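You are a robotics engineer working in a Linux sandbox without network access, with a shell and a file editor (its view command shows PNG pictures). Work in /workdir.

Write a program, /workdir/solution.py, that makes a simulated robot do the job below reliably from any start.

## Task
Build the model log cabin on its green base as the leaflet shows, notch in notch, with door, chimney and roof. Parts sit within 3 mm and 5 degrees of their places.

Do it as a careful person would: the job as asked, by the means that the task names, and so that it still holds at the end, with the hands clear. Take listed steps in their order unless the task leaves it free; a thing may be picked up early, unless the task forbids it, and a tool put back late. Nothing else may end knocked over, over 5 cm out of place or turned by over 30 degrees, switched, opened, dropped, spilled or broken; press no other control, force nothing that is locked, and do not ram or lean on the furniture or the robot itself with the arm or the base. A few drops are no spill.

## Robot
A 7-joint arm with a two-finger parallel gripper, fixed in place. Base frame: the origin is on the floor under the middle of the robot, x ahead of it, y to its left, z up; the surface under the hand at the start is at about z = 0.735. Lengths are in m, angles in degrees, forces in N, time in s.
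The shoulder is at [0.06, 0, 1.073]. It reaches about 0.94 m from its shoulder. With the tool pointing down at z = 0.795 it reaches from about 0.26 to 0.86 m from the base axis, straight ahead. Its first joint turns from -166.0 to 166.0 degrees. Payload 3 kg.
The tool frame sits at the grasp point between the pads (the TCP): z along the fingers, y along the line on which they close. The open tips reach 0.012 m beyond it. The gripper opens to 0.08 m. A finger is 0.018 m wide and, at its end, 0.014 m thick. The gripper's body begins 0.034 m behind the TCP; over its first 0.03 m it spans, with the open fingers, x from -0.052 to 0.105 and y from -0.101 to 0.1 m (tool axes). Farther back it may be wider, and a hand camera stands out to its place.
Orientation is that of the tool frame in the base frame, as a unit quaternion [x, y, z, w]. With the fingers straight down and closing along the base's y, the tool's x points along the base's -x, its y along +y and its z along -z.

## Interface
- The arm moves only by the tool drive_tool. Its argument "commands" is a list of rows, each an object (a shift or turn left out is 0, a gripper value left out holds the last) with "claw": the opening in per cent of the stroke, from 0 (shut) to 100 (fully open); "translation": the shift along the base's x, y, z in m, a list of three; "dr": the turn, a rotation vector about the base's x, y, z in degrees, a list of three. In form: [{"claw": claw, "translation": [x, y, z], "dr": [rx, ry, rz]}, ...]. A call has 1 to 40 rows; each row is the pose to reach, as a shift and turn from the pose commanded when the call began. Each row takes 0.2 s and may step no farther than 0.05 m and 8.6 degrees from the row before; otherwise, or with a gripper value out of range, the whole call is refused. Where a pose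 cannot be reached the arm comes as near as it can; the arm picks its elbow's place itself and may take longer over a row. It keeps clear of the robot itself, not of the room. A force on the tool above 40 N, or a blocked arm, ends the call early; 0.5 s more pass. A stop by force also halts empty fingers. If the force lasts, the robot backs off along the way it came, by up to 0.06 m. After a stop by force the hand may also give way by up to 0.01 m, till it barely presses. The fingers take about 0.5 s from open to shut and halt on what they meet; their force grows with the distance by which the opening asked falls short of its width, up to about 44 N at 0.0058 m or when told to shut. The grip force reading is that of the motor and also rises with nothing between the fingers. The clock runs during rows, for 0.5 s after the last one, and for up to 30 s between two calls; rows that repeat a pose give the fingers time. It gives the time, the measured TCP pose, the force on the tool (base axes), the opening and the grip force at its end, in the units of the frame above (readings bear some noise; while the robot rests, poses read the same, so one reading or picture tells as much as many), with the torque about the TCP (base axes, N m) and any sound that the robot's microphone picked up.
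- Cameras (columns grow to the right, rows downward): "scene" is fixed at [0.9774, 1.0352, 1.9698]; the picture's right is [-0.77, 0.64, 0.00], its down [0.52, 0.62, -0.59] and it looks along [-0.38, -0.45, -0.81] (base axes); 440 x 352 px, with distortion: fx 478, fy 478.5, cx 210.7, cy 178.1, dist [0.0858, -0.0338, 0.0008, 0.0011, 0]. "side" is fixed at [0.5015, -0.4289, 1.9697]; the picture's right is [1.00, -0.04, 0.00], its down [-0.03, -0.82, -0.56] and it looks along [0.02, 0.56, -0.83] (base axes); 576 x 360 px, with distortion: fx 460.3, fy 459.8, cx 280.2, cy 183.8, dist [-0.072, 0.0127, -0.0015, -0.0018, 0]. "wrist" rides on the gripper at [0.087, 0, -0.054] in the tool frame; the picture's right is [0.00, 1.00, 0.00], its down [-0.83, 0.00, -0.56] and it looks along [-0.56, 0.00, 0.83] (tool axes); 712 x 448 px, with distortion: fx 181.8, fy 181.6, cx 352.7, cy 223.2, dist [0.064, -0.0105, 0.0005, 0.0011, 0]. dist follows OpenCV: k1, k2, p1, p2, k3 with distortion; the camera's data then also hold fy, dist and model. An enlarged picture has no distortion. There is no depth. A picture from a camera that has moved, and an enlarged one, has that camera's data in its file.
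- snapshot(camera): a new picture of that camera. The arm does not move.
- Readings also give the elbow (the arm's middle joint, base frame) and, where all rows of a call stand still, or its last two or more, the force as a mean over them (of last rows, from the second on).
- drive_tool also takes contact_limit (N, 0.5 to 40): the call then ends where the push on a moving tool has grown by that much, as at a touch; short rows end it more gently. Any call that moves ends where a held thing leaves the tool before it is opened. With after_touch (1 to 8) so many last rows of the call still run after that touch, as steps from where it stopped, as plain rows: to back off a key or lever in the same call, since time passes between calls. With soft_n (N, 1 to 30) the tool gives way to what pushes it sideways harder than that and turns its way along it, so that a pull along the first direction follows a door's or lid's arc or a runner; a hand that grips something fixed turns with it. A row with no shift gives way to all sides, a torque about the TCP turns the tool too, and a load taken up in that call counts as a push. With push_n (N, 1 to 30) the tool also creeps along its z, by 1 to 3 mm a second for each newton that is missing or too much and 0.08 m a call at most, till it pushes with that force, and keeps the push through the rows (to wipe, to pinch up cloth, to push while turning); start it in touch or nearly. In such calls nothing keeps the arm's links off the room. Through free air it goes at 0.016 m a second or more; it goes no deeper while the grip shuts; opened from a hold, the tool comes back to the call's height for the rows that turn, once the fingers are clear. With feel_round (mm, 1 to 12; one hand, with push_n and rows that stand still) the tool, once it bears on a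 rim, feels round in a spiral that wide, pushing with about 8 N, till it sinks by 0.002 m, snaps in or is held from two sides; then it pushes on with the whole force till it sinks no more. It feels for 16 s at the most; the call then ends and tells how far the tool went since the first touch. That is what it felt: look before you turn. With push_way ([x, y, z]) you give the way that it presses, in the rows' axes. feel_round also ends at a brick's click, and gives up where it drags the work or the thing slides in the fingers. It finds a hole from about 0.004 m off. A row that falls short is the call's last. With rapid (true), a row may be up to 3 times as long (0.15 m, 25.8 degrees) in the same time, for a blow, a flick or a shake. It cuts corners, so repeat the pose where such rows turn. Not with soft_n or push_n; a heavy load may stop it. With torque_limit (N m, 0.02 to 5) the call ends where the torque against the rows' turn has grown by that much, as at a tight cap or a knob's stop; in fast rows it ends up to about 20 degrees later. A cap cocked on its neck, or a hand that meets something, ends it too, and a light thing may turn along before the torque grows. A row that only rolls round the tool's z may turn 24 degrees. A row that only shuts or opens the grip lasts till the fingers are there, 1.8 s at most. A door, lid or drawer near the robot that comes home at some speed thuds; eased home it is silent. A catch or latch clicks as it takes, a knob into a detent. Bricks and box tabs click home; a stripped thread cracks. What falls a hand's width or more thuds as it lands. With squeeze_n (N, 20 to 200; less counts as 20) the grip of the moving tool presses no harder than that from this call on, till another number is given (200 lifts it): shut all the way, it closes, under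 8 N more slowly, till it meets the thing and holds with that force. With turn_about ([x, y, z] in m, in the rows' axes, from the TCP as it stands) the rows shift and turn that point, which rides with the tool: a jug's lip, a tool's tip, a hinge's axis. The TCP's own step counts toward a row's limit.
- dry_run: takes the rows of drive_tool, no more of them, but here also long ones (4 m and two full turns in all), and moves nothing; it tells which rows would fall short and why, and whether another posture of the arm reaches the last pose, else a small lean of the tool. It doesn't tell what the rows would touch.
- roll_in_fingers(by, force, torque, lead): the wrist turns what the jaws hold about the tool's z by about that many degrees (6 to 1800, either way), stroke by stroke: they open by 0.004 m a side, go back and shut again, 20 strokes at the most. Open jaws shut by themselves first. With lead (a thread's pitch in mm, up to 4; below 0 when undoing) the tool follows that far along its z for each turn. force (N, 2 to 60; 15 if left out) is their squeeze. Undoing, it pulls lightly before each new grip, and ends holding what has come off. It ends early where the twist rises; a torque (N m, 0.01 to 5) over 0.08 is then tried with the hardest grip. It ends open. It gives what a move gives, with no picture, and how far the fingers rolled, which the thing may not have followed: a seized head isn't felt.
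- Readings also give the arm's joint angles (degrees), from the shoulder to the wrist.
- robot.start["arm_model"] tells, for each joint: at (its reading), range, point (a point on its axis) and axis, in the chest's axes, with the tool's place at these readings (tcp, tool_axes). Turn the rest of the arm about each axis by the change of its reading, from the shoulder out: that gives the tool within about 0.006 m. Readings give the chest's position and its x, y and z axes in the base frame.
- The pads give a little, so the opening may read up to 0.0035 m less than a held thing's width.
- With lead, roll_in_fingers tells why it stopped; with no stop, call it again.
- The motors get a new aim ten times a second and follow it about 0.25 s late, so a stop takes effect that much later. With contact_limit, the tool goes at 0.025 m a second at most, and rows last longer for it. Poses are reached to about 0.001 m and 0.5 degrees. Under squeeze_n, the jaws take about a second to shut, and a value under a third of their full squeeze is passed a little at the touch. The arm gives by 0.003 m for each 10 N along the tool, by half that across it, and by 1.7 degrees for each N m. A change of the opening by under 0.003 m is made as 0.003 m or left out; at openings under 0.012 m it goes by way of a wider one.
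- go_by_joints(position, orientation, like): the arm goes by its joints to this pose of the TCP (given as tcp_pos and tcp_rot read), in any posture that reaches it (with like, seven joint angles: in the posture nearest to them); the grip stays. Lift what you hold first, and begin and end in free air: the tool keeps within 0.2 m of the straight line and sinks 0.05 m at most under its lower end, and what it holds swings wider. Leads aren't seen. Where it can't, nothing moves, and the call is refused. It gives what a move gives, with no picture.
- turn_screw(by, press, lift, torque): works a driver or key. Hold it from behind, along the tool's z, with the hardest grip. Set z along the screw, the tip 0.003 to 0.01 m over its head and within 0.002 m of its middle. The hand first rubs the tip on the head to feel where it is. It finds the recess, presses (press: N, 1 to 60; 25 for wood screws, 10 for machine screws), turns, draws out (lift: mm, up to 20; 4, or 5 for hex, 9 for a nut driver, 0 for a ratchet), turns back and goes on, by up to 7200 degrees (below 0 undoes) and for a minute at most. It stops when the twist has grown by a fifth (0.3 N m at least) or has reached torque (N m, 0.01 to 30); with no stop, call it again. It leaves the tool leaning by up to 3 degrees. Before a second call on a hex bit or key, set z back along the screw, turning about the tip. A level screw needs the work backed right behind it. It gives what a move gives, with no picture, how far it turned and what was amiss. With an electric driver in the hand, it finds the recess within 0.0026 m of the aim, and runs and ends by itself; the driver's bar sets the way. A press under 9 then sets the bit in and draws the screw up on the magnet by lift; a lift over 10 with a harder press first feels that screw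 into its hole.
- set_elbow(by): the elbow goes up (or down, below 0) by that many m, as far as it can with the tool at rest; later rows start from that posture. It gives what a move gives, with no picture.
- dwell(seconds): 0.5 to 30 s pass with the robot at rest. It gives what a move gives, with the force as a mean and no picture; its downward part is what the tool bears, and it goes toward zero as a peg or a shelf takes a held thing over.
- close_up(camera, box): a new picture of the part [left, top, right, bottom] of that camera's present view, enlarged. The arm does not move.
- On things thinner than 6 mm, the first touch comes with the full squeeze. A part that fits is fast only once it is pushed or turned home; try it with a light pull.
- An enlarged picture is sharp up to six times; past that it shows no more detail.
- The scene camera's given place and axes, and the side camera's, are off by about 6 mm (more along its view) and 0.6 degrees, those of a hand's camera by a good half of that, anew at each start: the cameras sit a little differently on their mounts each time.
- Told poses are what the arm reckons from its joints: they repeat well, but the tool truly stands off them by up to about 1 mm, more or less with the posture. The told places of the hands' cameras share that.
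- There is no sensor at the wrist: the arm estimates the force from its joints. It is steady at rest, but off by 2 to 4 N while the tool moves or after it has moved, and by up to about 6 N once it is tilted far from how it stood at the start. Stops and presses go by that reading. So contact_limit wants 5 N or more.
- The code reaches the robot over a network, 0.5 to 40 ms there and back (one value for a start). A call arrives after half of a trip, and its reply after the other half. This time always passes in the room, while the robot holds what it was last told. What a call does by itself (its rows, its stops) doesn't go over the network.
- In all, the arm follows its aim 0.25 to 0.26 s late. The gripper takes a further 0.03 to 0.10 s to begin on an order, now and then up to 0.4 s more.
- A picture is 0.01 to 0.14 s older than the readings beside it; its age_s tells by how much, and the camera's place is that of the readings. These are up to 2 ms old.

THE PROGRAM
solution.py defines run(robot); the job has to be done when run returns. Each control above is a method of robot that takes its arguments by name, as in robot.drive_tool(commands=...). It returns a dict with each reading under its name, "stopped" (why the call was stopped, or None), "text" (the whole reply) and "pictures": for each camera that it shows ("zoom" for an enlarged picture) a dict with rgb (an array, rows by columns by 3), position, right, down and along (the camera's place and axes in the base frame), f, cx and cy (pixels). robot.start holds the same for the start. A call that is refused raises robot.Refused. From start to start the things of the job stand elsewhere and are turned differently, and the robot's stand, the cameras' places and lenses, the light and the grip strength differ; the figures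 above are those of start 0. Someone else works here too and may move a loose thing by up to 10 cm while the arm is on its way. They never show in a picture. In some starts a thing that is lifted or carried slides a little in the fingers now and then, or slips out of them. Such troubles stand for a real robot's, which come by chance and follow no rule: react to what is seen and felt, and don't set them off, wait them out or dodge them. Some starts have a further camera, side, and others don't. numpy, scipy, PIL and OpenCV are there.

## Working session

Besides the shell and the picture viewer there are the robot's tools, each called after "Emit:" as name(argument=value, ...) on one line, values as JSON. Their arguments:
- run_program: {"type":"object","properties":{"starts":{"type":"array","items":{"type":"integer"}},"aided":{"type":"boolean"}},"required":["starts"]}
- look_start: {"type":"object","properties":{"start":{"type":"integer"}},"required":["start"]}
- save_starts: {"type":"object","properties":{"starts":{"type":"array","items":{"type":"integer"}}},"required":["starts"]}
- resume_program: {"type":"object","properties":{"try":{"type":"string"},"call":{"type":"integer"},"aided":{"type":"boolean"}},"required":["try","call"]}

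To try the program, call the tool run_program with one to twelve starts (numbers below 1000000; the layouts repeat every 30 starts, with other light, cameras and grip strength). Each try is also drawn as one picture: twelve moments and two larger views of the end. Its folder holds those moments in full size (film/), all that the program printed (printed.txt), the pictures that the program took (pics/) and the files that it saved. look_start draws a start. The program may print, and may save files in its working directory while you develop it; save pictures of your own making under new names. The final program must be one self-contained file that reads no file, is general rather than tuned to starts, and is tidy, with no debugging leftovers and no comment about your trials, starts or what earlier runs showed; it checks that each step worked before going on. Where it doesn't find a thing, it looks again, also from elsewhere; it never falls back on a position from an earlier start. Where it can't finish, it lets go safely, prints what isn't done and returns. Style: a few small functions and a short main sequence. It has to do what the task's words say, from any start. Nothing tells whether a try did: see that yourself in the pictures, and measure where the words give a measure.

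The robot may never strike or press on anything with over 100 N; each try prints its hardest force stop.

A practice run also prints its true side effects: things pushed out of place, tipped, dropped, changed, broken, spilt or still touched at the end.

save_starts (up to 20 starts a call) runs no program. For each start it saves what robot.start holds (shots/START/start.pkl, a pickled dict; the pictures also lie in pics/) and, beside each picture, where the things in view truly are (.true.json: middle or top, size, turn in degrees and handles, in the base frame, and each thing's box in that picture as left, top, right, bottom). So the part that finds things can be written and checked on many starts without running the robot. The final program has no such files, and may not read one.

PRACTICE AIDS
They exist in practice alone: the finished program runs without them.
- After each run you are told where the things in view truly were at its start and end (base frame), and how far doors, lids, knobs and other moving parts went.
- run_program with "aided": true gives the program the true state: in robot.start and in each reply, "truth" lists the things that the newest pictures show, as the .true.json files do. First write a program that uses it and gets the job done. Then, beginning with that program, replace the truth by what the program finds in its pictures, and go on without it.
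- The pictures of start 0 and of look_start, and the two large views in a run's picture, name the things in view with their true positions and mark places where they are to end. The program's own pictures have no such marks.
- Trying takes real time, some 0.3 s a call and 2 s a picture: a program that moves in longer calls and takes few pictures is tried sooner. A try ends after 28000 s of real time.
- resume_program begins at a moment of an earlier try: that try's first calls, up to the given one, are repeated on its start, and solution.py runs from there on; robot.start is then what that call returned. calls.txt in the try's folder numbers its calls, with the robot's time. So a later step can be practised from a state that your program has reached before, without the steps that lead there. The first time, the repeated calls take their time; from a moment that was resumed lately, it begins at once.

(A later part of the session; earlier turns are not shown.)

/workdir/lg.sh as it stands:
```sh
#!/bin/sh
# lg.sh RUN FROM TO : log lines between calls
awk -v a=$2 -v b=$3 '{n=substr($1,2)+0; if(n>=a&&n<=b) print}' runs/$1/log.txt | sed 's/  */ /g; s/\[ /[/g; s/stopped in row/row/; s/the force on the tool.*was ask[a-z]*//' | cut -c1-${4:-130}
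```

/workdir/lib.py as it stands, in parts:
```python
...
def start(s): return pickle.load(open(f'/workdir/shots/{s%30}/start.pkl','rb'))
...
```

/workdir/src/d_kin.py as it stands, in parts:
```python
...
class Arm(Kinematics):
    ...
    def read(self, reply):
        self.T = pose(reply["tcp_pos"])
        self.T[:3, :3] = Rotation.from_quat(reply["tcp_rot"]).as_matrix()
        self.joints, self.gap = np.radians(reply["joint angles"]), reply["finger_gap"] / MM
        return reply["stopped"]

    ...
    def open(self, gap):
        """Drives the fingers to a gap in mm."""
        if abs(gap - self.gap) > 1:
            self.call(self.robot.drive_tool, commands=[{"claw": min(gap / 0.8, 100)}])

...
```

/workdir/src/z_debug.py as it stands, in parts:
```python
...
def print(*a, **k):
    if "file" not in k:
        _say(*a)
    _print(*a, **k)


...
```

View /workdir/runs/038_start17/film.png

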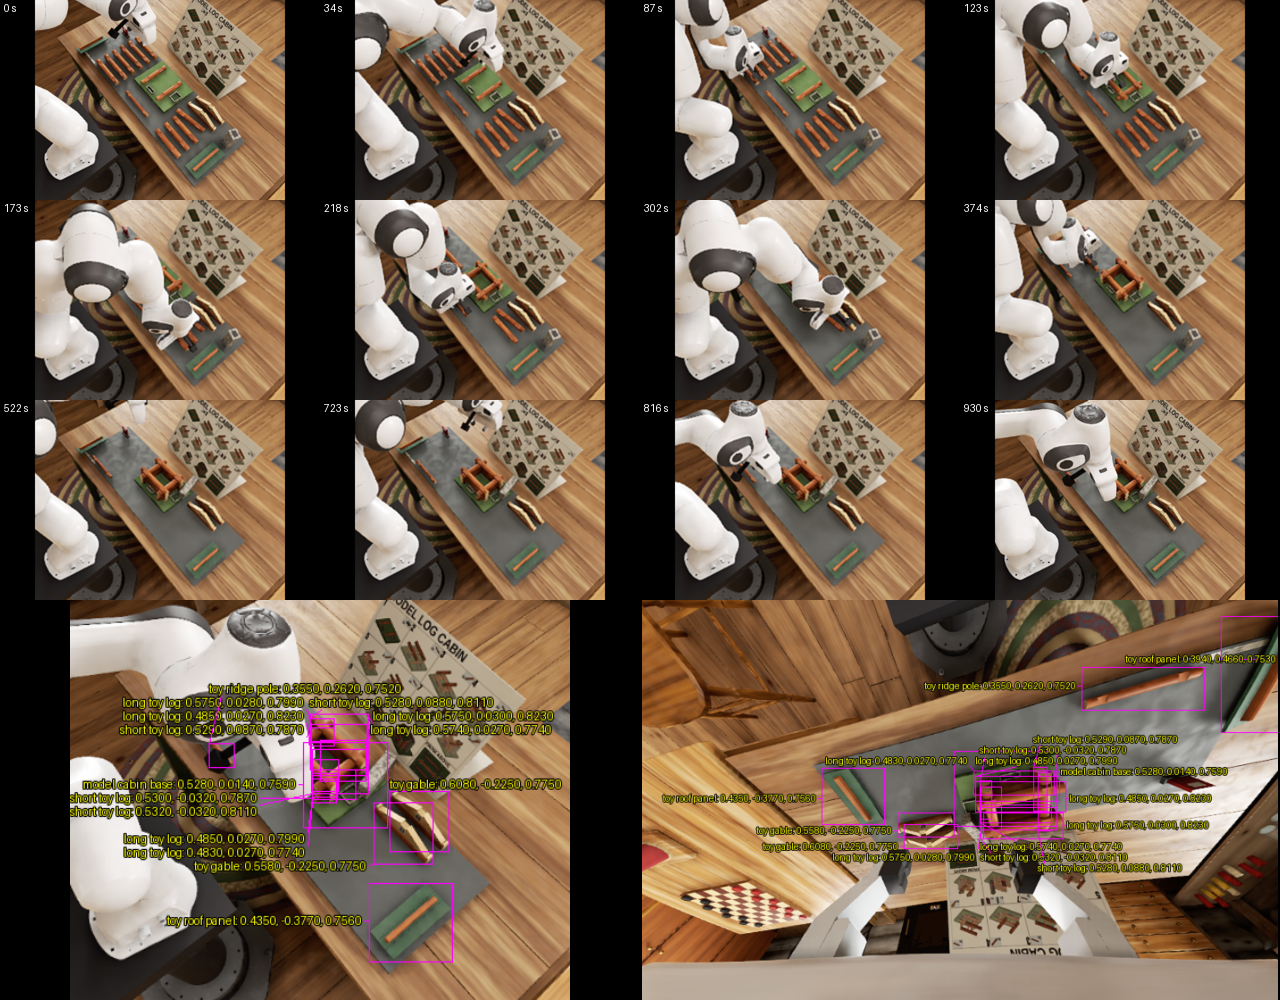

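```bash
cd /workdir && grep -E "^c(33[6-9]|34[0-9]|35[0-8]) " runs/038_start17/moves.txt | cut -c1-170; ./lg.sh 038_start17 348 356 150; python ov.py 038_start17 pic74 pic75 pic76 raw 2>&1 | tail -2; cat ov.py
```

```text
c336 go_by 450.0 [-16.2, 8.4, -0.6, 133.1, -0.6, 35.9, -50.6] [-17.0, 8.0, 0.0, 133.0, -1.0, 36.0, -50.0] [0.5659, -0.1538, 0.9221] [-0.5, 2.9, -2.6] 0.0524
c337 go_by 451.7 [-36.7, 23.6, -0.8, 111.0, 0.5, 44.4, -17.0] [-38.0, 24.0, 0.0, 111.0, 0.0, 45.0, -17.0] [0.5559, -0.3806, 0.9134] [-0.6, 3.2, -0.3] 0.0524
c339 drive 453.5 [-36.7, 26.4, -0.9, 110.4, 0.5, 42.9, -17.2] [] [0.5559, -0.382, 0.8894] [-0.1, 2.3, -0.9] 0.0524
c340 drive 455.6 [-36.6, 30.1, -0.9, 110.5, 0.7, 39.1, -17.3] [] [0.5563, -0.3812, 0.8542] [1.2, 1.3, -0.7] 0.0524
c341 drive 457.0 [-36.7, 30.0, -0.8, 110.5, 0.9, 39.2, -17.4] [] [0.5565, -0.381, 0.8544] [0.6, 0.5, -0.8] 0.036
c342 drive 458.1 [-36.6, 25.9, -1.0, 110.5, 0.8, 43.4, -17.4] [] [0.5564, -0.3811, 0.8935] [-1.0, 3.1, -1.2] 0.0357
c344 drive 460.4 [-36.3, 21.4, -1.3, 109.3, 0.8, 49.1, -17.4] [] [0.5563, -0.3811, 0.9431] [-0.1, 2.0, -4.7] 0.0357
c345 go_by 462.2 [-24.1, 10.1, 0.4, 125.2, 0.3, 44.4, -58.4] [-24.0, 10.0, -0.0, 125.0, 0.0, 45.0, -58.0] [0.5679, -0.222, 0.9478] [-0.1, 2.2, -1.9] 0.0357
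c346 go_by 463.9 [-18.4, -1.0, 8.8, 140.8, 0.0, 40.4, -99.4] [-10.0, -1.0, -0.0, 141.0, -0.0, 40.0, -100.0] [0.5287, -0.0791, 0.9432] [1.0, 1.5, -2.7] 0.0357
c347 drive 465.1 [-18.3, 4.2, 8.5, 142.0, -1.4, 34.0, -98.5] [] [0.5282, -0.08, 0.9021] [-0.2, 2.7, -1.6] 0.0357
c349 drive 466.9 [-18.4, 4.1, 8.6, 142.0, -0.8, 33.9, -99.3] [] [0.5287, -0.0796, 0.903] [-0.3, 2.9, -1.8] 0.0357
c350 drive 468.4 [-18.2, 6.8, 8.4, 142.4, -1.6, 30.9, -98.7] [] [0.5284, -0.0791, 0.8832] [-1.8, 1.9, 0.1] 0.0357
c351 drive 469.7 [-17.9, 7.6, 8.2, 142.1, -2.7, 30.6, -97.7] [] [0.5289, -0.0783, 0.8785] [-0.7, 2.5, -0.3] 0.0357
c352 drive 470.6 [-17.8, 7.5, 8.1, 142.3, -2.9, 30.2, -97.0] [] [0.529, -0.0783, 0.8783] [0.2, 2.5, -1.0] 0.0456
c353 drive 471.7 [-17.8, -0.6, 8.5, 141.1, -0.5, 39.4, -98.8] [] [0.5289, -0.0784, 0.9388] [0.0, 1.1, -1.2] 0.0459
c355 drive 474.6 [-17.8, -0.5, 8.5, 141.1, -0.5, 39.3, -98.8] [] [0.5289, -0.0784, 0.9385] [0.0, 1.1, -1.2] 0.0459
c356 go_by 477.7 [-13.0, -8.9, 3.4, 136.4, 0.6, 52.4, -0.5] [-10.0, -9.0, -0.0, 136.0, -0.0, 53.0, -0.0] [0.5292, -0.0788, 1.0225] [1.1, 2.4, -5.6] 0.0459
c358 go_by 482.6 [-7.4, 13.5, -0.1, 122.6, 0.1, 43.8, 0.2] [-8.0, 13.0, -0.0, 123.0, -0.0, 44.0, -0.0] [0.6231, -0.0742, 0.9347] [-1.0, 2.0, -1.6] 0.0459
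c348 load chimney 0.77 [108.2 -0.4 24.7 0. 0. 179.8] [0.8 -0.1 -0.2 -0. -0.1 -0.1] pic74
c348 base 0.48 [-0.1 0.1 0.2 -0. -0. 0. ] [-0.1 0.1 0.1 -0. 0. 0.2] pic74
c351 down chimney None [106.7 -0.1 1.1 0.3 0.1 -179.8] [-0.6 -0.1 -0.9 -0.3 0.1 -0.1] 
c354 base 0.24 [-0.2 2.1 0.6 -0. -0. 1.4] [-0. 2. 0.4 -0. -0. 1.4] pic75
c354 Trying again: the cabin does not show where it stood
    h=max(i.shape[0] for i in ims); out=np.zeros((h*-(-len(ims)//k),W,3),np.uint8)
ValueError: max() iterable argument is empty
# ov.py RUN picN... : overlay logged fits
exec(open('lib.py').read())
run=sys.argv[1]; s=int(run.split('start')[1]); L=pickle.load(open(f'runs/{run}/log.pkl','rb')); files=sorted(glob.glob(f'runs/{run}/pics/*zoom.png'))
if not glob.glob(f'runs/{run}/pics/000*') or len(files)>0 and int(os.path.basename(files[0])[:3])>20: files=files[int(os.environ.get('OFF',0)):]
ims=[]
for n in map(int,[a for a in sys.argv[2:] if a.isdigit()]):
    p=load(files[n]); v=View(p); v.rgb=p['rgb']; items=[]
    for tag,k,T,m,VT in L:
        if m==n: v.T=VT; items.append((globals()[k],T))
    im=draw(v,items if 'raw' not in sys.argv else [],1); cv2.putText(im,str(n),(5,20),0,.7,(255,255,255),2); ims.append(im)
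W=1500; k=1 if len(ims)==1 else 2 if len(ims)<5 else 3; w=W//k
ims=[cv2.resize(i,None,fx=min(w/i.shape[1],w*.8/i.shape[0]),fy=min(w/i.shape[1],w*.8/i.shape[0]),interpolation=cv2.INTER_AREA) for i in ims]
h=max(i.shape[0] for i in ims); out=np.zeros((h*-(-len(ims)//k),W,3),np.uint8)
for n,i in enumerate(ims): out[n//k*h:n//k*h+i.shape[0],n%k*w:n%k*w+i.shape[1]]=i
cv2.imwrite('tmp/ov.png',out)
```

View /workdir/tmp/ov.png

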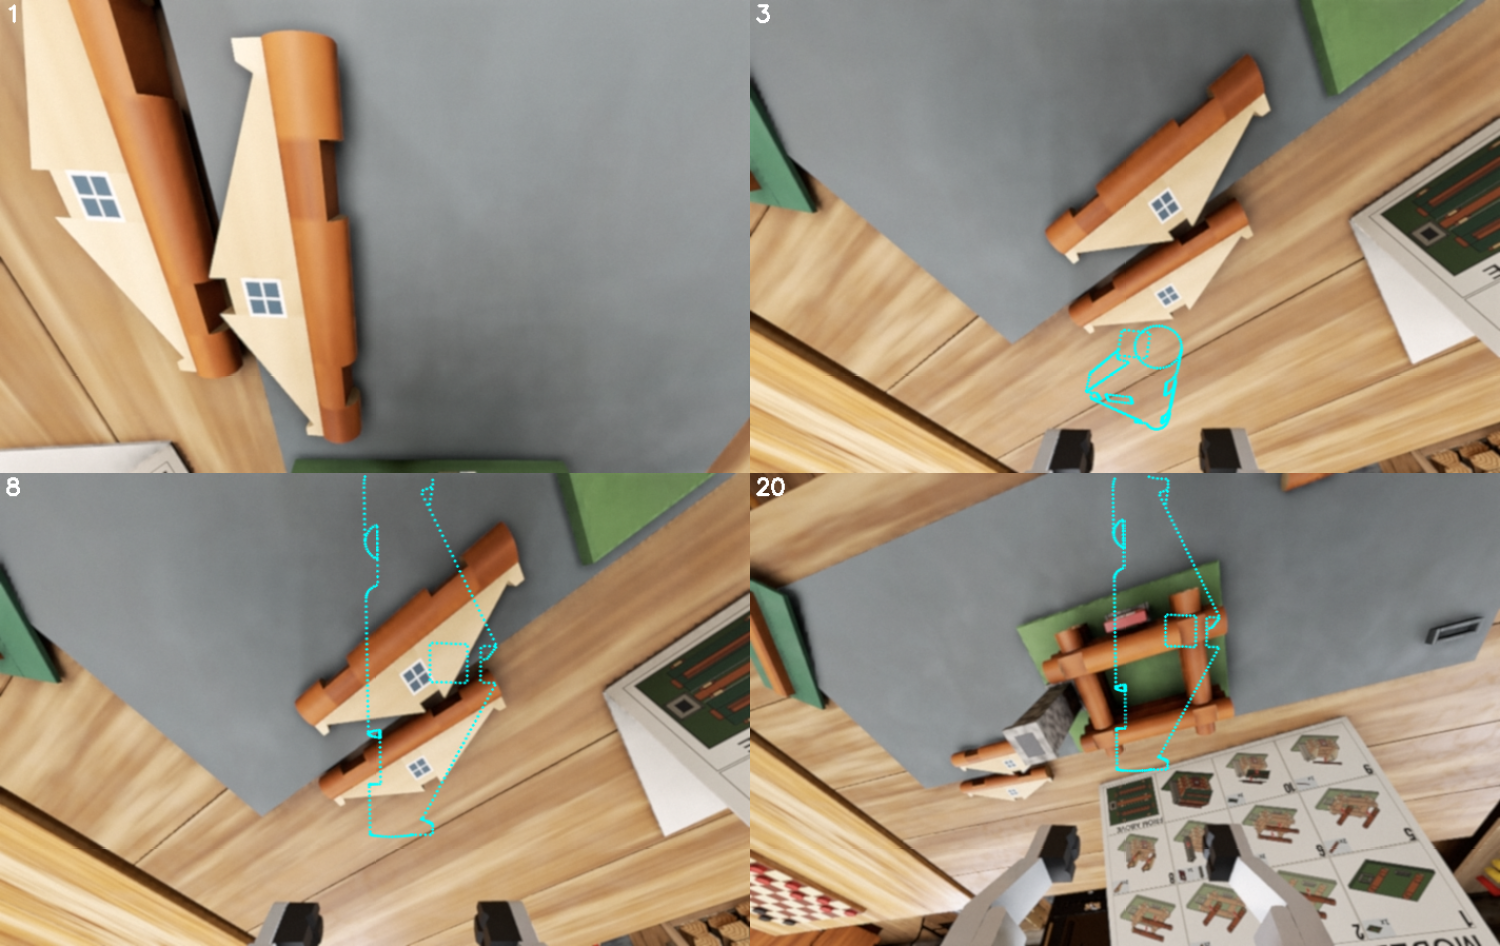

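```bash
cd /workdir && python ov.py 038_start17 74 75 76 77 2>&1 | tail -2
```

```text
(no output)
```

View /workdir/tmp/ov.png

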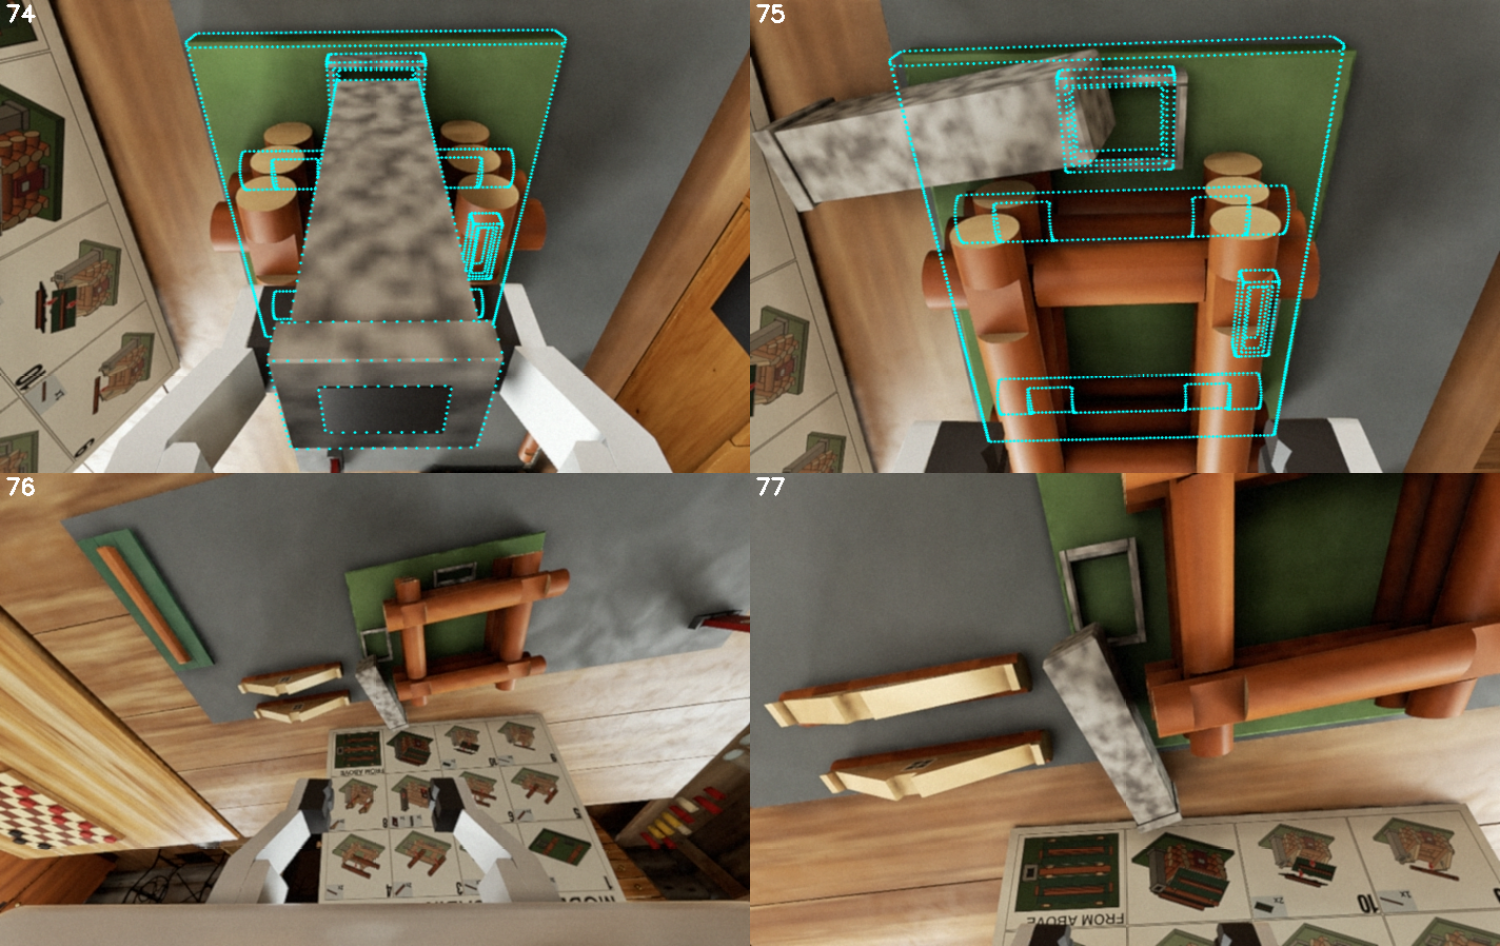

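```bash
cd /workdir && ./lg.sh 038_start10 76 570 140 | grep -v ' base \| load \| down ' | grep -v 'seated.* 0\.[5-9]' | awk 'NR<4 || /Trying|!/ || substr($1,2)+0>290' | head -60
```

```text
c78 sight long log 0.65 [-227.7 -19.9 -6.2 0.8 -0.1 -0.1] pic21
c78 take long log 0.85 [-264.3 -19.9 -2.2 -179.2 -0.1 -0.1] [-36.6 0. 4. 180. 0. 0. ] 
c85 ! go_by_joints the held thing left the tool; the commanded pose is now the measured o [0.5, 1.2, 2.1] 0.0 []
c85 Trying again: the long log slipped out of the fingers
c302 sight long log 0.56 [-236. -213.4 -14.7 35.2 -0.1 2.4] pic68
c302 take long log 1.42 [-236. -214.8 -6.8 -169.8 -0.1 2.4] [0. 3.4 7.3 155. 0. 0. ] 
c318 Trying again: no long log can be gripped
c339 sight long log 0.56 [-394.3 150.2 -15. 48.6 0.4 13.8] pic75
c339 Trying again: the long log cannot be gripped as it lies
c358 sight long log 0.59 [-394.6 150.1 -15.4 49.9 0.2 13.8] pic79
c358 Trying again: the long log cannot be gripped as it lies
c377 sight long log 0.6 [-394.6 150.3 -15.1 50.1 0.2 13.7] pic83
c377 Trying again: the long log cannot be gripped as it lies
c428 sight long log 0.26 [624.4 -184.2 -29.3 0.7 -4.7 91.4] pic98
c428 Trying again: the long log is not where it was
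c487 sight long log 0.58 [-394.7 150. -15.2 47.9 0.1 13.7] pic117
c487 Trying again: the long log cannot be gripped as it lies
c522 sight door 0.75 [-379.4 52.1 -18.1 0.1 -0.1 -0.1] pic127
c522 take door 0.4 [-379.5 52. 33.9 179.9 -0.1 89.9] [-0. -0. 52. 180. 0. 90.] 
c549 sight long log 0.62 [-394.9 150. -14.8 47.7 0.2 13.8] pic131
c549 take long log 2.76 [-358.9 157. -7.1 167.3 -0.2 -166.2] [36.6 4.6 6.6 -145. 0. -180. ] 
c556 ! go_by_joints the held thing left the tool; the commanded pose is now the measured o [-0.5, 0.8, 3.5] 0.0 []
c556 Trying again: the long log slipped out of the fingers
```

View /workdir/runs/038_start10/film.png

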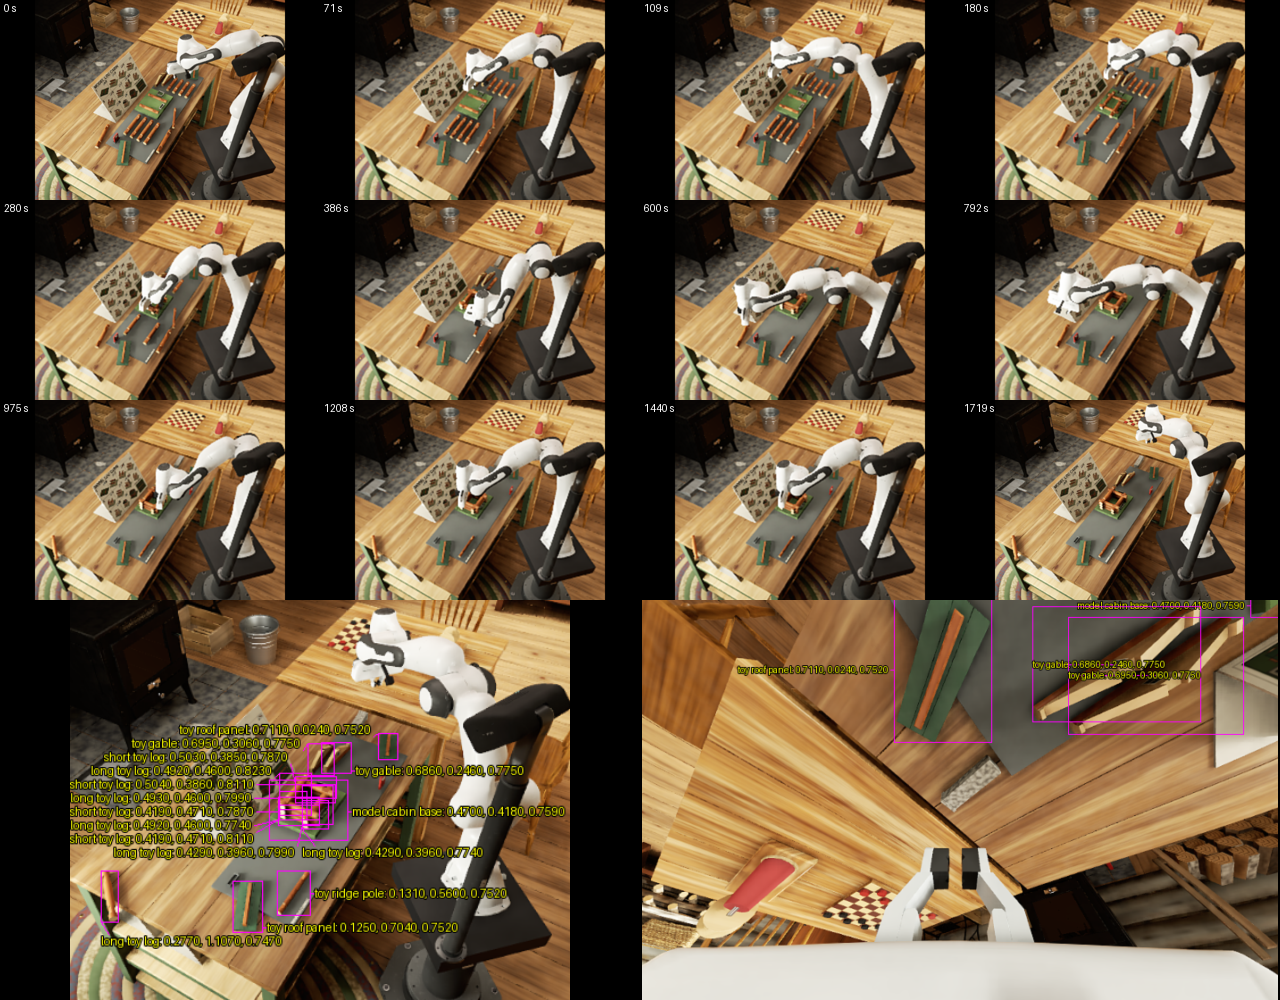

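```bash
cd /workdir && for s in 1 2 4 5 8 9 22; do echo == $s; awk '/seated gable/{g++} g>=2' runs/038_start$s/log.txt | grep -h "down ridge\|seated ridge\|seated gable\|inspect14\|  !\|Trying\|Not done" | sed 's/  */ /g; s/\[ /[/g; s/stopped in row/row/; s/the force on the tool.*was ask[a-z]*//; s/; the commanded pose.*got//' | cut -c1-140; done
```

```text
== 1
c384 seated gable 0.61 [-61.2 0.1 73.2 0.1 -0. -89.7] [0.2 -0.8 -0. 0.1 -0. 0.4] pic85
c402 ! drive_tool row 4:  [-0.9, -0.5, -0.1] 0.0148 []
c402 down ridge pole row 4: the force on the tool [-0.2 0. 123.8 0.1 0.3 0.1] [0.5 -1. -2.8 0.1 -0.3 0.1] 
c405 seated ridge pole 0.66 [0.1 0.3 123.4 -0.3 0.8 -0.1] [0.6 0.3 1.9 -0.3 0.8 -0.2] pic89
c443 Trying again: the robot refused a move: it found no way there; nothing moved
c458 inspect14 315 0.20 ridge pole 0.23 [-0.5 -2.9 121.6 -1.3 1.2 0.8] [-0.3 -2.8 1. -1.3 1.2 0.9] pic98
== 2
c342 seated gable 0.65 [-59.9 0.2 73.5 -0.2 -0. -90.7] [0. 0.6 0.2 -0.2 -0. -0.5] pic72
c360 down ridge pole None [-0.4 0.6 125.1 0. -0. -0. ] [-0.4 -0.5 -3.6 0. 0. -0.1] 
c360 Trying again: the ridge pole does not go down
c367 down ridge pole None [-0.4 0.3 123.4 -0.2 0.3 -0.1] [-0.1 -0.4 -2. -0.2 -0.3 -0. ] 
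c370 seated ridge pole 0.72 [-0.5 0.7 123.5 -0.2 1.4 -0.3] [-0.5 0.4 2.2 -0.2 1.4 -0.1] pic77
c419 inspect14 314 0.24 ridge pole 0.26 [-1.3 -3. 122.2 -1.9 1.4 0.5] [-0.8 -2.8 0.9 -1.9 1.4 0.7] pic86
== 4
c369 seated gable 0.62 [-60. 0.3 72.6 0.1 0. -90.2] [-0.1 0.1 -0.6 0.1 0. -0. ] pic80
c385 ! drive_tool row 4:  [-0.9, 0.1, 0.6] 0.0147 []
c385 down ridge pole row 4: the force on the tool [-0.3 1.4 124.3 0.2 -0. -0.2] [-0.4 -1. -4.1 0.2 0. -0. ] 
c385 Trying again: the ridge pole does not go down
c392 down ridge pole None [0.7 0.6 123.7 0.4 0.3 0.1] [0.6 -0.5 -3.4 0.3 -0.3 -0.3] 
c392 Trying again: the ridge pole does not go down
c425 down ridge pole None [0.6 -0.7 120.9 0.4 -0. 0. ] [0. 0.4 -0.7 0.3 -0. -0.2] 
c428 seated ridge pole 0.69 [0.6 -0.5 120.8 -5.9 -0.2 -0.2] [0.1 -0.3 0.4 -6. -0.2 -0.1] pic91
c441 ! drive_tool row 4:  [-1.5, 0.1, 0.6] 0.0144 []
c441 down ridge pole row 4: the force on the tool [-0. -0.1 124.1 0.2 -0.1 0.2] [-0.4 -0.1 -3.8 0.2 0.1 -0.2] 
c441 Trying again: the ridge pole does not go down
c448 down ridge pole None [0.5 0.2 122.6 -0.1 -0.5 0.1] [0.2 -0.5 -2.2 -0.1 0.5 -0.1] 
c451 seated ridge pole 0.64 [-0.1 0.5 122.4 -2.6 -1.3 0. ] [-0.2 0.6 1.8 -2.6 -1.3 0. ] pic96
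c498 inspect14 312 0.17 ridge pole 0.21 [-0.2 -3.7 122.6 -7.2 -1.9 -2.5] [-0.2 -3.1 2. -7.2 -1.9 -2.6] pic105
== 5
c336 seated gable 0.57 [-60. -0.2 73.8 0.1 0.2 -90.1] [0.1 0.2 -0.4 0.1 0.2 -0.1] pic75
c352 down ridge pole None [0.4 -0.4 122.6 0.1 -0. 0.1] [0.5 0.5 -1. 0.1 0. -0. ] 
c355 seated ridge pole 0.63 [0.7 -0.1 122.7 -0.6 -0.8 0.2] [0.7 -0.3 0.8 -0.6 -0.8 0.1] pic79
c403 inspect14 311 0.32 ridge pole 0.28 [0.6 -1.4 122. 18. 0.1 0.1] [0.9 -1. 0.3 18. 0.1 -0. ] pic88
== 8
c351 seated gable 0.61 [-61. 0.3 73.1 0.1 0. -89.9] [0.1 -0.7 -0.1 0.1 0. 0.2] pic77
c367 down ridge pole None [-0.3 0.9 123. 0. -0.4 -179.5] [0.1 -0.6 -2. -0. -0.3 -0.5] 
c370 seated ridge pole 0.69 [-0.2 1.2 123. 0.7 -0.8 -179.3] [-0.2 -0.7 1.6 0.7 -0.8 0.6] pic81
c421 inspect14 294 0.23 ridge pole 0.33 [-0.2 1.4 124.9 32.4 1.2 0.4] [0. 1.1 3.8 32.4 1.2 0.4] pic91
== 9
c343 seated gable 0.63 [-59.9 0. 73.5 -0. 0.2 -90.5] [-0. 0.3 -0.8 -0. 0.2 -0.4] pic75
c361 down ridge pole None [0.7 0.2 123.4 -0.1 -0.1 -0. ] [-0.1 0.4 -2.3 -0.1 0.1 -0.1] 
c364 seated ridge pole 0.65 [0.7 -0.1 124. 1. -1.9 0.1] [-0. -0.4 2.8 1. -1.9 0.2] pic79
c377 down ridge pole None [1.5 0.8 122.3 -0.1 0.2 -0.3] [0.6 -0.4 -1.1 -0.1 -0.2 0.3] 
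c380 seated ridge pole 0.67 [1.1 0.8 122.8 -1.4 -0.6 -0.3] [0.6 0.5 1.4 -1.4 -0.6 -0.3] pic83
c396 Trying again: the fingers have no room to set the roof panel down
c435 inspect14 314 0.25 ridge pole 0.38 [-0.1 0.4 121. 0.8 -0.3 -0.5] [0.5 0.7 0.2 0.8 -0.3 -0.4] pic93
== 22
c416 seated gable 0.65 [-60.2 0.3 73. -0.1 0. -90.1] [-0.1 -0.6 -0.8 -0.1 0. -0.1] pic85
c432 ! drive_tool row 4:  [0.9, -1.1, 0.4] 0.0144 []
c432 down ridge pole row 4: the force on the tool [0.3 1.2 124.6 0.3 0.3 179.8] [0.1 -0.3 -4.4 -0.3 0.2 0.2] 
c432 Trying again: the ridge pole does not go down
c439 ! drive_tool row 4:  [0.8, -1.1, 0.8] 0.0144 []
c439 down ridge pole row 4: the force on the tool [0.6 0.6 122.8 -0.2 -0.3 179.9] [0.2 0.1 -2.3 0.2 -0.3 0. ] 
c442 seated ridge pole 0.72 [1. 0.3 123.1 1.2 -0.7 -180. ] [-0.6 -0. 2. 1.2 -0.7 0.1] pic90
c474 ! drive_tool row 3: the held thing left the tool; the commanded pose is [1.5, 0.0, 0.9] 0.0 []
c474 Trying again: the roof panel slipped out of the fingers
c501 Not done: the arm fell short
```

```bash
cd /workdir && cat lib.py | head -60; grep -E "^c(27[5-9]|28[0-4]) " runs/038_start17/moves.txt | cut -c1-170;  grep -E "^c(43[7-9]|44[0-9]) " runs/038_start1/moves.txt | cut -c1-170; grep -E "^c(49[7-9]|50[0-9]) " runs/038_start22/moves.txt | cut -c1-170
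```

```text
import sys,time,glob,os,pickle,warnings; warnings.simplefilter('ignore')
for f in sorted(glob.glob('/workdir/src/*.py')): exec(compile(open(f).read(),f,'exec'))
from dv import load; from mont import mont; from truthlib import truth
np.set_printoptions(suppress=True,linewidth=200)
NAME={globals()[k]:k for k in 'BASE MAT LEAFLET EASEL LONG SHORT RIDGE GABLE PANEL DOOR CHIMNEY PALM CAMERA'.split()}
KIND={'long toy log':LONG,'short toy log':SHORT,'toy gable':GABLE,'toy roof panel':PANEL,'toy ridge pole':RIDGE,'toy chimney':CHIMNEY}
def show(T): return np.r_[T[:3,3]*1e3,Rotation.from_matrix(T[:3,:3]).as_euler('xyz',degrees=True)].round(1)
def start(s): return pickle.load(open(f'/workdir/shots/{s%30}/start.pkl','rb'))
def wrist_view(p,s,mount=np.eye(4),gap=80):
    st=start(s); T=pose(st['tcp_pos']); T[:3,:3]=Rotation.from_quat(st['tcp_rot']).as_matrix()
    tool=camera_pose(p)@inv(inv(T)@camera_pose(st['pictures']['wrist']))
    v=View(p,mount,[(fingers(gap),tool),(PALM,tool@shift(z=-2))]); v.rgb=p['rgb']; v.tool=tool; return v
def draw(v,items,s=1,im=None,col=(255,255,0)):
    if im is None: im=cv2.resize(v.rgb[:,:,::-1],None,fx=s,fy=s,interpolation=cv2.INTER_CUBIC)
    for shape,T in items:
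        i=v.visible(shape,T,[o for o in items if o[1] is not T])
        for p in v.project(apply(T,shape.point[i]))[0]: cv2.circle(im,tuple(np.round(((p+.5)*s-.5)*8).astype(int)),6,col,-1,cv2.LINE_AA,3)
    return im
def zooms(run): return [load(f) for f in sorted(glob.glob(f'/workdir/runs/{run}/pics/*zoom.png'))]
def truebase(s):
    b=[t for t in truth(s%30) if 'base' in t['name']][0]
    return pose((*b['centre'][:2],.762),z=b['yaw'])@pose((-.0135,0,0))

def getsite(s):
    f=sorted(glob.glob(f'/workdir/runs/*_start{s}/snaps.pkl')); f=[x for x in f if pickle.load(open(x,'rb'))[0]['built']==0]
    if not f: return pickle.load(open(f'/workdir/tmp/site_{s}.pkl','rb'))
    n=pickle.load(open(f[-1],'rb'))[0]; return n['base'],n['fixtures'],[(k,T) for _,k,T in n['loose']]

def truesite(s,sign=1):
    B=truebase(s); S=Site(B); S.fixtures=[(MAT,B@shift(12,-49,TABLE)),(EASEL,B@shift(0,150,TABLE))]
    def drop(sh,T):
        p=apply(T,sh.point); return pose((0,0,np.max(S.ground(p)-p[:,2])))@T
    for t in truth(s%30):
        sh=KIND.get(t['name'])
        if sh is None or sh is CHIMNEY: continue
        roll=(t.get('tilt',0)+90)%180-90 if sh in LOGS else 0
        roll=roll if abs(roll)>8 else 0
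        c=[drop(sh,pose((*t['centre'][:2],1),z=t['yaw'])@pose(y=b)@pose(x=a+roll*sign)) for b in np.arange(-8,8.1,.5) for a in (range(-14,15,2) if sh is PANEL else [0])] if t['centre'][2]<.755 or sh is PANEL else [drop(sh,pose((*t['centre'][:2],1),z=t['yaw'],x=roll*sign))]
        S.note(1,sh,min(c,key=lambda T:apply(T,sh.middle)[2]))
    S.note(1,DOOR,B@shift(-380,52,-18)); return S

def logged(run,n,gap=None):
    """view n of a run with logged camera pose, and its log entries"""
    L=pickle.load(open(f'/workdir/runs/{run}/log.pkl','rb')); p=load(sorted(glob.glob(f'/workdir/runs/{run}/pics/*zoom.png'))[n])
    sn=pickle.load(open(f'/workdir/runs/{run}/snaps.pkl','rb'))[0]
    v=View(p,sn['mount']); v.rgb=p['rgb']; v.tool=camera_pose(p)@inv(sn['eye'])
    if gap: v.screens=[(fingers(gap),v.tool),(PALM,v.tool@shift(z=-2))]
    return v,[(tag,globals()[k],T) for tag,k,T,m,VT in L if m==n],sn

def snapsite(run,k=-1):
    sn=pickle.load(open(f'/workdir/runs/{run}/snaps.pkl','rb'))[k]
    S=Site(sn['base']); S.fixtures=[(globals()[n],T) for n,T in sn['fixtures']]; S.built=tuple(range(sn['built']))
    for sc,n,T in sn['loose']: S.note(sc,globals()[n],T)
    return S,sn
def zoomview(run,n,sn,gap=8):
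    p=load(sorted(glob.glob(f'/workdir/runs/{run}/pics/*zoom.png'))[n])
    v=View(p,sn['mount']); v.rgb=p['rgb']; v.tool=camera_pose(p)@inv(sn['eye']); v.screens=[(fingers(gap),v.tool),(PALM,v.tool@shift(z=-2))]
    return v
c275 drive 374.3 [40.5, 27.8, -10.9, 140.9, -21.8, 2.2, -36.8] [] [0.4823, 0.2544, 0.7642] [-0.4, 0.9, -0.9] 0.0391
c276 drive 375.2 [40.3, 27.8, -10.7, 140.6, -21.7, 3.0, -36.9] [] [0.4824, 0.2545, 0.7642] [-0.8, 0.4, -1.3] 0.0224
c277 drive 376.3 [38.3, 20.4, -8.5, 142.8, -21.1, 8.3, -38.6] [] [0.4819, 0.2541, 0.8048] [-1.0, 4.3, -3.6] 0.0224
c279 drive 378.9 [35.2, 8.0, -4.4, 144.6, -16.7, 19.0, -43.4] [] [0.4819, 0.2547, 0.8799] [0.7, 1.9, -1.9] 0.0224
c281 drive 379.9 [35.2, 7.9, -4.4, 144.6, -16.7, 19.0, -43.5] [] [0.4818, 0.2549, 0.8805] [0.5, 2.0, -2.3] 0.0224
c282 drive 381.1 [34.8, 2.0, -3.4, 144.3, -14.2, 25.1, -45.9] [] [0.4819, 0.2551, 0.9201] [1.7, 3.3, -2.4] 0.0224
c283 go_by 381.9 [34.8, 2.1, -3.4, 144.3, -14.2, 25.0, -46.0] [32.0, 2.0, -0.0, 145.0, -14.0, 25.0, -46.0] [0.4823, 0.2548, 0.9199] [1.7, 3.2, -2.0] 0.0224
c284 drive 383.4 [35.3, 20.5, -6.5, 142.7, -26.5, 7.6, -33.7] [] [0.4821, 0.2545, 0.8047] [-0.4, 2.6, -0.9] 0.0224
c437 drive 612.0 [-2.9, 61.1, 0.0, 67.3, -1.0, 56.8, -10.8] [] [0.7964, -0.0391, 0.7649] [-0.8, 1.1, 0.1] 0.0114
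c438 drive 613.1 [-2.8, 56.9, 0.0, 68.8, -1.1, 59.9, -10.8] [] [0.7964, -0.039, 0.8054] [0.0, 0.2, -2.3] 0.0114
c440 drive 615.5 [-2.9, 46.7, 0.1, 68.1, -1.0, 70.8, -10.9] [] [0.7965, -0.0391, 0.929] [-0.2, -0.1, -1.1] 0.0114
c441 go_by 616.8 [-2.9, 33.8, 0.1, 90.1, -1.1, 61.6, -10.7] [-3.0, 34.0, -0.0, 90.0, -1.0, 62.0, -11.0] [0.736, -0.0361, 0.9298] [-0.9, -0.5, 0.1] 0.0114
c442 go_by 619.3 [21.8, 17.0, 0.2, 120.4, 33.1, 30.3, -83.3] [22.0, 17.0, 0.0, 120.0, 33.0, 30.0, -83.0] [0.6337, 0.2485, 0.9435] [-1.0, -1.4, -2.8] 0.0114
c444 drive 620.4 [21.7, 17.1, 0.3, 120.4, 33.1, 30.4, -83.4] [] [0.6339, 0.2483, 0.9432] [-1.1, -1.1, -3.3] 0.0114
c445 drive 621.5 [22.0, 13.1, -0.6, 119.7, 29.8, 34.7, -79.8] [] [0.6335, 0.2481, 0.9834] [-1.4, 0.7, -1.9] 0.0114
c446 go_by 623.6 [21.0, 6.3, 20.3, 145.1, 33.5, -0.3, -127.7] [22.0, 6.0, 20.0, 145.0, 34.0, -0.0, -129.0] [0.4935, 0.3211, 0.9363] [-1.3, -1.9, -2.4] 0.0114
c447 drive 624.6 [15.9, 11.3, 26.7, 144.1, 38.9, -4.6, -134.0] [] [0.4928, 0.3229, 0.9098] [-1.4, -0.4, -2.4] 0.0114
c449 drive 627.0 [14.9, 11.6, 27.4, 144.1, 39.1, -4.7, -134.5] [] [0.4942, 0.3207, 0.9085] [-2.3, 0.5, -2.3] 0.0114
c497 drive 674.1 [122.9, 23.4, -62.9, 143.2, 103.7, 10.3, -169.6] [] [0.387, 0.3554, 0.8851] [1.4, 1.2, 0.5] 0.0112
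c498 drive 675.0 [122.9, 23.3, -62.9, 143.2, 103.7, 10.3, -169.7] [] [0.387, 0.3553, 0.8851] [1.5, 1.2, 0.9] 0.0221
c499 drive 676.6 [159.8, 16.4, -98.7, 153.3, 80.6, 6.8, -149.4] [] [0.3668, 0.3347, 0.9377] [2.3, 1.4, 1.1] 0.0221
c501 drive 678.7 [163.4, 28.7, -104.2, 154.0, 79.1, 18.7, -144.5] [] [0.3669, 0.3355, 0.9613] [0.7, 1.0, 0.6] 0.0221
c502 drive 679.4 [163.4, 28.7, -104.1, 154.0, 79.1, 18.6, -144.6] [] [0.367, 0.3356, 0.9612] [0.7, 1.0, 0.6] 0.0221
```

```bash
cd /workdir && grep -E "^c(48[4-9]|49[0-7]) " runs/038_start22/moves.txt | cut -c1-170; python - <<'E'
exec(open('lib.py').read())
m=start(0)['arm_model']; print(m['range'],m['at']); print(np.round(m['point'],3)); print(np.round(m['axis'],2))
E
```

```text
c485 drive 656.6 [88.7, 38.6, 0.9, 104.4, -7.6, 41.3, -38.3] [] [0.0724, 0.6317, 0.7992] [1.4, 0.2, 1.1] 0.0282
c486 drive 658.8 [88.0, 42.6, 1.3, 103.5, -7.8, 38.0, -38.3] [] [0.0744, 0.6303, 0.7645] [-0.1, -0.4, -0.4] 0.0282
c487 drive 659.7 [88.2, 42.4, 1.2, 104.0, -8.0, 37.3, -38.0] [] [0.0743, 0.6303, 0.7645] [-0.1, 0.3, 0.2] 0.0112
c488 drive 660.8 [87.5, 37.7, 2.0, 105.1, -7.8, 41.2, -38.5] [] [0.0745, 0.6305, 0.8041] [1.0, -0.1, 0.8] 0.0112
c490 drive 662.9 [87.4, 25.1, 2.5, 104.8, -6.1, 54.0, -40.2] [] [0.0741, 0.6302, 0.929] [0.2, -0.2, 0.5] 0.0112
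c491 go_by 664.7 [102.4, 13.6, -29.5, 129.3, 18.2, 24.6, -80.6] [104.0, 14.0, -31.0, 130.0, 19.0, 24.0, -81.0] [0.2393, 0.5595, 0.9401] [1.4, 0.1, -0.5] 0.0112
c492 go_by 667.1 [121.2, 2.0, -65.6, 154.8, 37.7, -5.4, -116.9] [118.0, 2.0, -61.0, 154.0, 42.0, -5.0, -121.0] [0.3883, 0.3563, 0.929] [1.4, 2.1, 0.5] 0.0112
c493 drive 669.0 [126.3, 16.7, -66.3, 145.1, 93.0, 6.1, -161.5] [] [0.3875, 0.3564, 0.9087] [0.9, 1.0, 2.1] 0.0112
c495 drive 671.3 [126.2, 16.4, -66.4, 145.2, 93.4, 6.2, -162.6] [] [0.3876, 0.3553, 0.9085] [1.1, 1.3, 0.3] 0.0112
c496 drive 672.8 [123.2, 21.8, -63.6, 143.5, 102.4, 10.0, -169.1] [] [0.3882, 0.355, 0.89] [2.0, 0.8, 1.3] 0.0112
c497 drive 674.1 [122.9, 23.4, -62.9, 143.2, 103.7, 10.3, -169.6] [] [0.387, 0.3554, 0.8851] [1.4, 1.2, 0.5] 0.0112
[[-164.0, 164.0], [-99.0, 99.0], [-164.0, 164.0], [6.0, 174.0], [-164.0, 164.0], [-33.0, 179.0], [-209.0, 119.0]] [43.81, -16.24, 0.34, 144.31, 0.12, 51.93, 44.03]
[[ 0.06   0.     0.   ]
 [ 0.06   0.     0.   ]
 [-0.004 -0.061  0.303]
 [ 0.053 -0.006  0.326]
 [ 0.307  0.24   0.155]
 [ 0.307  0.24   0.155]
 [ 0.37   0.301  0.048]]
[[ 0.    0.    1.  ]
 [-0.69  0.72  0.  ]
 [-0.2  -0.19  0.96]
 [-0.7   0.72 -0.  ]
 [ 0.57  0.55 -0.62]
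 [-0.7   0.72  0.  ]
 [-0.   -0.   -1.  ]]
```

```bash
cd /workdir && ./lg.sh 038_start6 128 520 140 | grep -v ' base \| load ' | awk '/Trying/{t=1} t' | grep -v 'long log' | head -40; echo; ./lg.sh 038_start4 1 330 140 | grep -B6 Trying | grep -v ' base \| load '
```

```text
c128 Trying again: the short log slipped out of the fingers
c146 sight short log 0.75 [251.9 -70.5 -6.4 -0.6 -0. -0.1] pic35
c146 take short log 1.05 [251.9 -71.8 1.5 -170.6 -0. -0.1] [-0. -1.4 7.9 -170. -0. 0. ] 
c159 down short log None [-60.6 -0.6 25.4 0.3 0. -89.8] [0.4 0. -0.9 0.3 -0.1 -0.1] 
c162 seated short log 0.6 [-60.9 -1. 25.5 -0.1 -0.6 -89.9] [1. -0.6 0.9 -0.1 -0.6 0.1] pic38
c203 sight short log 0.72 [252.1 -20.2 -6.7 0.8 0.2 -0. ] pic47
c204 take short log 1.35 [184.1 -20.2 -2.5 -179.2 0.2 -0. ] [-68. 0. 4. 180. 0. 0.] 
c215 down short log None [60.2 0. 49.9 0.4 0.2 -89.9] [-0.2 -0.2 -1. 0.3 -0.2 -0.1] 
c218 seated short log 0.63 [59.8 -0.1 50. 3.8 -1.5 -89.8] [0.1 -0.1 1. 3.8 -1.5 0.2] pic50
c221 sight short log 0.63 [59.8 -0.1 49.3 -1.5 -0.2 -89.8] pic51
c221 take short log 0.31 [59.9 -0.1 53.3 178.5 -0.2 -89.8] [-0. 0. 4. 180. 0. 0.] 
c231 down short log None [60.1 -0.1 49.8 -0.4 -0. -89.7] [0. -0.1 -0.7 -0.5 0. -0.3] 
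c234 seated short log 0.65 [59.8 0.1 49.4 0.7 -0.2 -90.1] [-0. -0.2 0.1 0.6 -0.2 -0.2] pic54
c263 sight short log 0.33 [-4.1 -42.7 52.2 12.1 -4.1 0.4] pic64
c263 Trying again: the short log is not where it was
c298 Trying again: no short log is in sight
c340 sight short log 0.4 [-11.5 44.4 33.9 1.7 5.8 -3. ] pic90
c344 sight short log 0.59 [-17.8 47.3 27.4 83.5 -0.2 0.2] pic91
c344 Trying again: the short log cannot be gripped as it lies
c381 Trying again: no short log is in sight
c412 sight short log 0.43 [-9.6 -46.4 45.6 0.8 -2.5 -0.6] pic115
c415 sight short log 0.43 [-11.6 -45.2 38.8 -4.3 0.9 -0.1] pic116
c415 take short log 0.69 [-11.5 -44.6 46.7 175.7 0.9 -0.1] [-0. 0. 8. 180. 0. 0.] 
c429 ! drive_tool row 5:  [-0.6, -1.6, 2.6] 0.0221 []
c429 down short log row 5: the force on the tool [-59.9 0.1 53.3 -0.1 0.5 -90.3] [0.1 -0.2 -4.2 -0.1 -0.5 0.2] 
c429 Trying again: the short log does not go down
c436 down short log None [-60.4 -0.6 50.3 -0.2 0.2 -89.8] [0.8 0.4 -1.1 -0.2 -0.2 -0.2] 
c439 seated short log 0.38 [-60.4 -10.6 47.8 83.2 -1.6 -89.5] [10.9 -0.1 -1.8 83.2 -1.6 0.5] pic121
c439 Trying again: the short log is not where it was let go
c480 sight short log 0.32 [21.6 46.6 43.2 97.6 -10.8 176. ] pic135
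c480 Trying again: the short log is not where it was
c515 Trying again: no short log is in sight

c218 down long log None [-1.3 45. 61.6 -0.1 0.2 -0.2] [-1.1 0.5 -0.7 -0.1 -0.1 0. ] 
c221 seated long log 0.65 [-0.9 45.4 61.7 -2.3 -0.2 -0.3] [-0.9 -0.2 0.4 -2.3 -0.2 -0.2] pic52
c228 sight long log 0.7 [-311.5 142.1 -11.2 -7.9 3.4 29.9] pic53
c232 sight long log 0.75 [-311.9 142.5 -11.3 -3.5 3.1 29.9] pic54
c237 sight long log 0.7 [-312.3 142.4 -11. -5.9 2.8 29.8] pic55
c237 Trying again: the long log does not stay put
c247 sight long log 0.75 [-311.7 142.2 -11.3 -5.8 3.2 29.8] pic57
c247 take long log 1.17 [-326.8 132.8 -6.4 -170.8 3.2 29.8] [-18. -1. 3.9 -165. 0. 0. ] 
c249 ! drive_tool row 3:  [-1.3, -0.1, 1.5] 0.0333 []
c249 Trying again: row 3: ; the commanded pose now lies on the row's line, as far along as the tool got
```

```bash
cd /workdir && cut -c1-150 runs/038_start24/moves.txt | awk '{print $1,$2,$3,$(NF-6),$(NF-5),$(NF-4)}' | tr '\n' ';'; python - <<'E'
import cv2,glob,numpy as np
f=sorted(glob.glob('/workdir/runs/038_start24/pics/*zoom.png')); print([x[-12:] for x in f])
ims=[cv2.resize(i,None,fx=min(375/i.shape[1],300/i.shape[0]),fy=min(375/i.shape[1],300/i.shape[0]),interpolation=cv2.INTER_AREA) for i in map(cv2.imread,f)]
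out=np.zeros((900,1500,3),np.uint8)
for n,i in enumerate(ims[:12]): out[n//4*300:n//4*300+i.shape[0],n%4*375:n%4*375+i.shape[1]]=i
cv2.imwrite('/workdir/tmp/ov.png',out)
E
```

```text
c1 drive 1.8 [0.4389, 0.2075, 1.1319];c3 go_by 6.3 [0.4371, 0.0226, 1.1317];c5 go_by 8.6 [0.4729, 0.181, 1.143];c6 go_by 10.7 [0.4382, 0.3623, 1.1368];c9 go_by 12.4 [0.5569, 0.1363, 1.1375];c10 go_by 14.7 [0.5554, -0.111, 1.1371];c11 go_by 16.2 [0.4358, -0.327, 1.1364];c14 go_by 18.5 [0.4744, -0.1417, 1.1424];c15 go_by 19.9 [0.4366, 0.0225, 1.1372];c18 go_by 24.4 [0.4969, -0.0197, 0.9404];c19 drive 25.3 [0.4973, -0.0198, 0.937];c21 go_by 30.2 [0.4971, 0.0405, 0.9371];c23 go_by 33.1 [0.5274, 0.01, 0.937];c25 drive 35.0 [0.5272, 0.0101, 0.937];c26 go_by 35.8 [0.5289, 0.0278, 0.9372];c27 drive 37.5 [0.5275, 0.0279, 0.8144];c28 drive 42.3 [0.529, 0.0273, 0.7758];c29 drive 43.6 [0.5288, 0.0271, 0.8359];['002_zoom.png', '005_zoom.png', '008_zoom.png', '009_zoom.png', '014_zoom.png', '015_zoom.png', '019_zoom.png', '020_zoom.png', '024_zoom.png', '027_zoom.png', '029_zoom.png']
```

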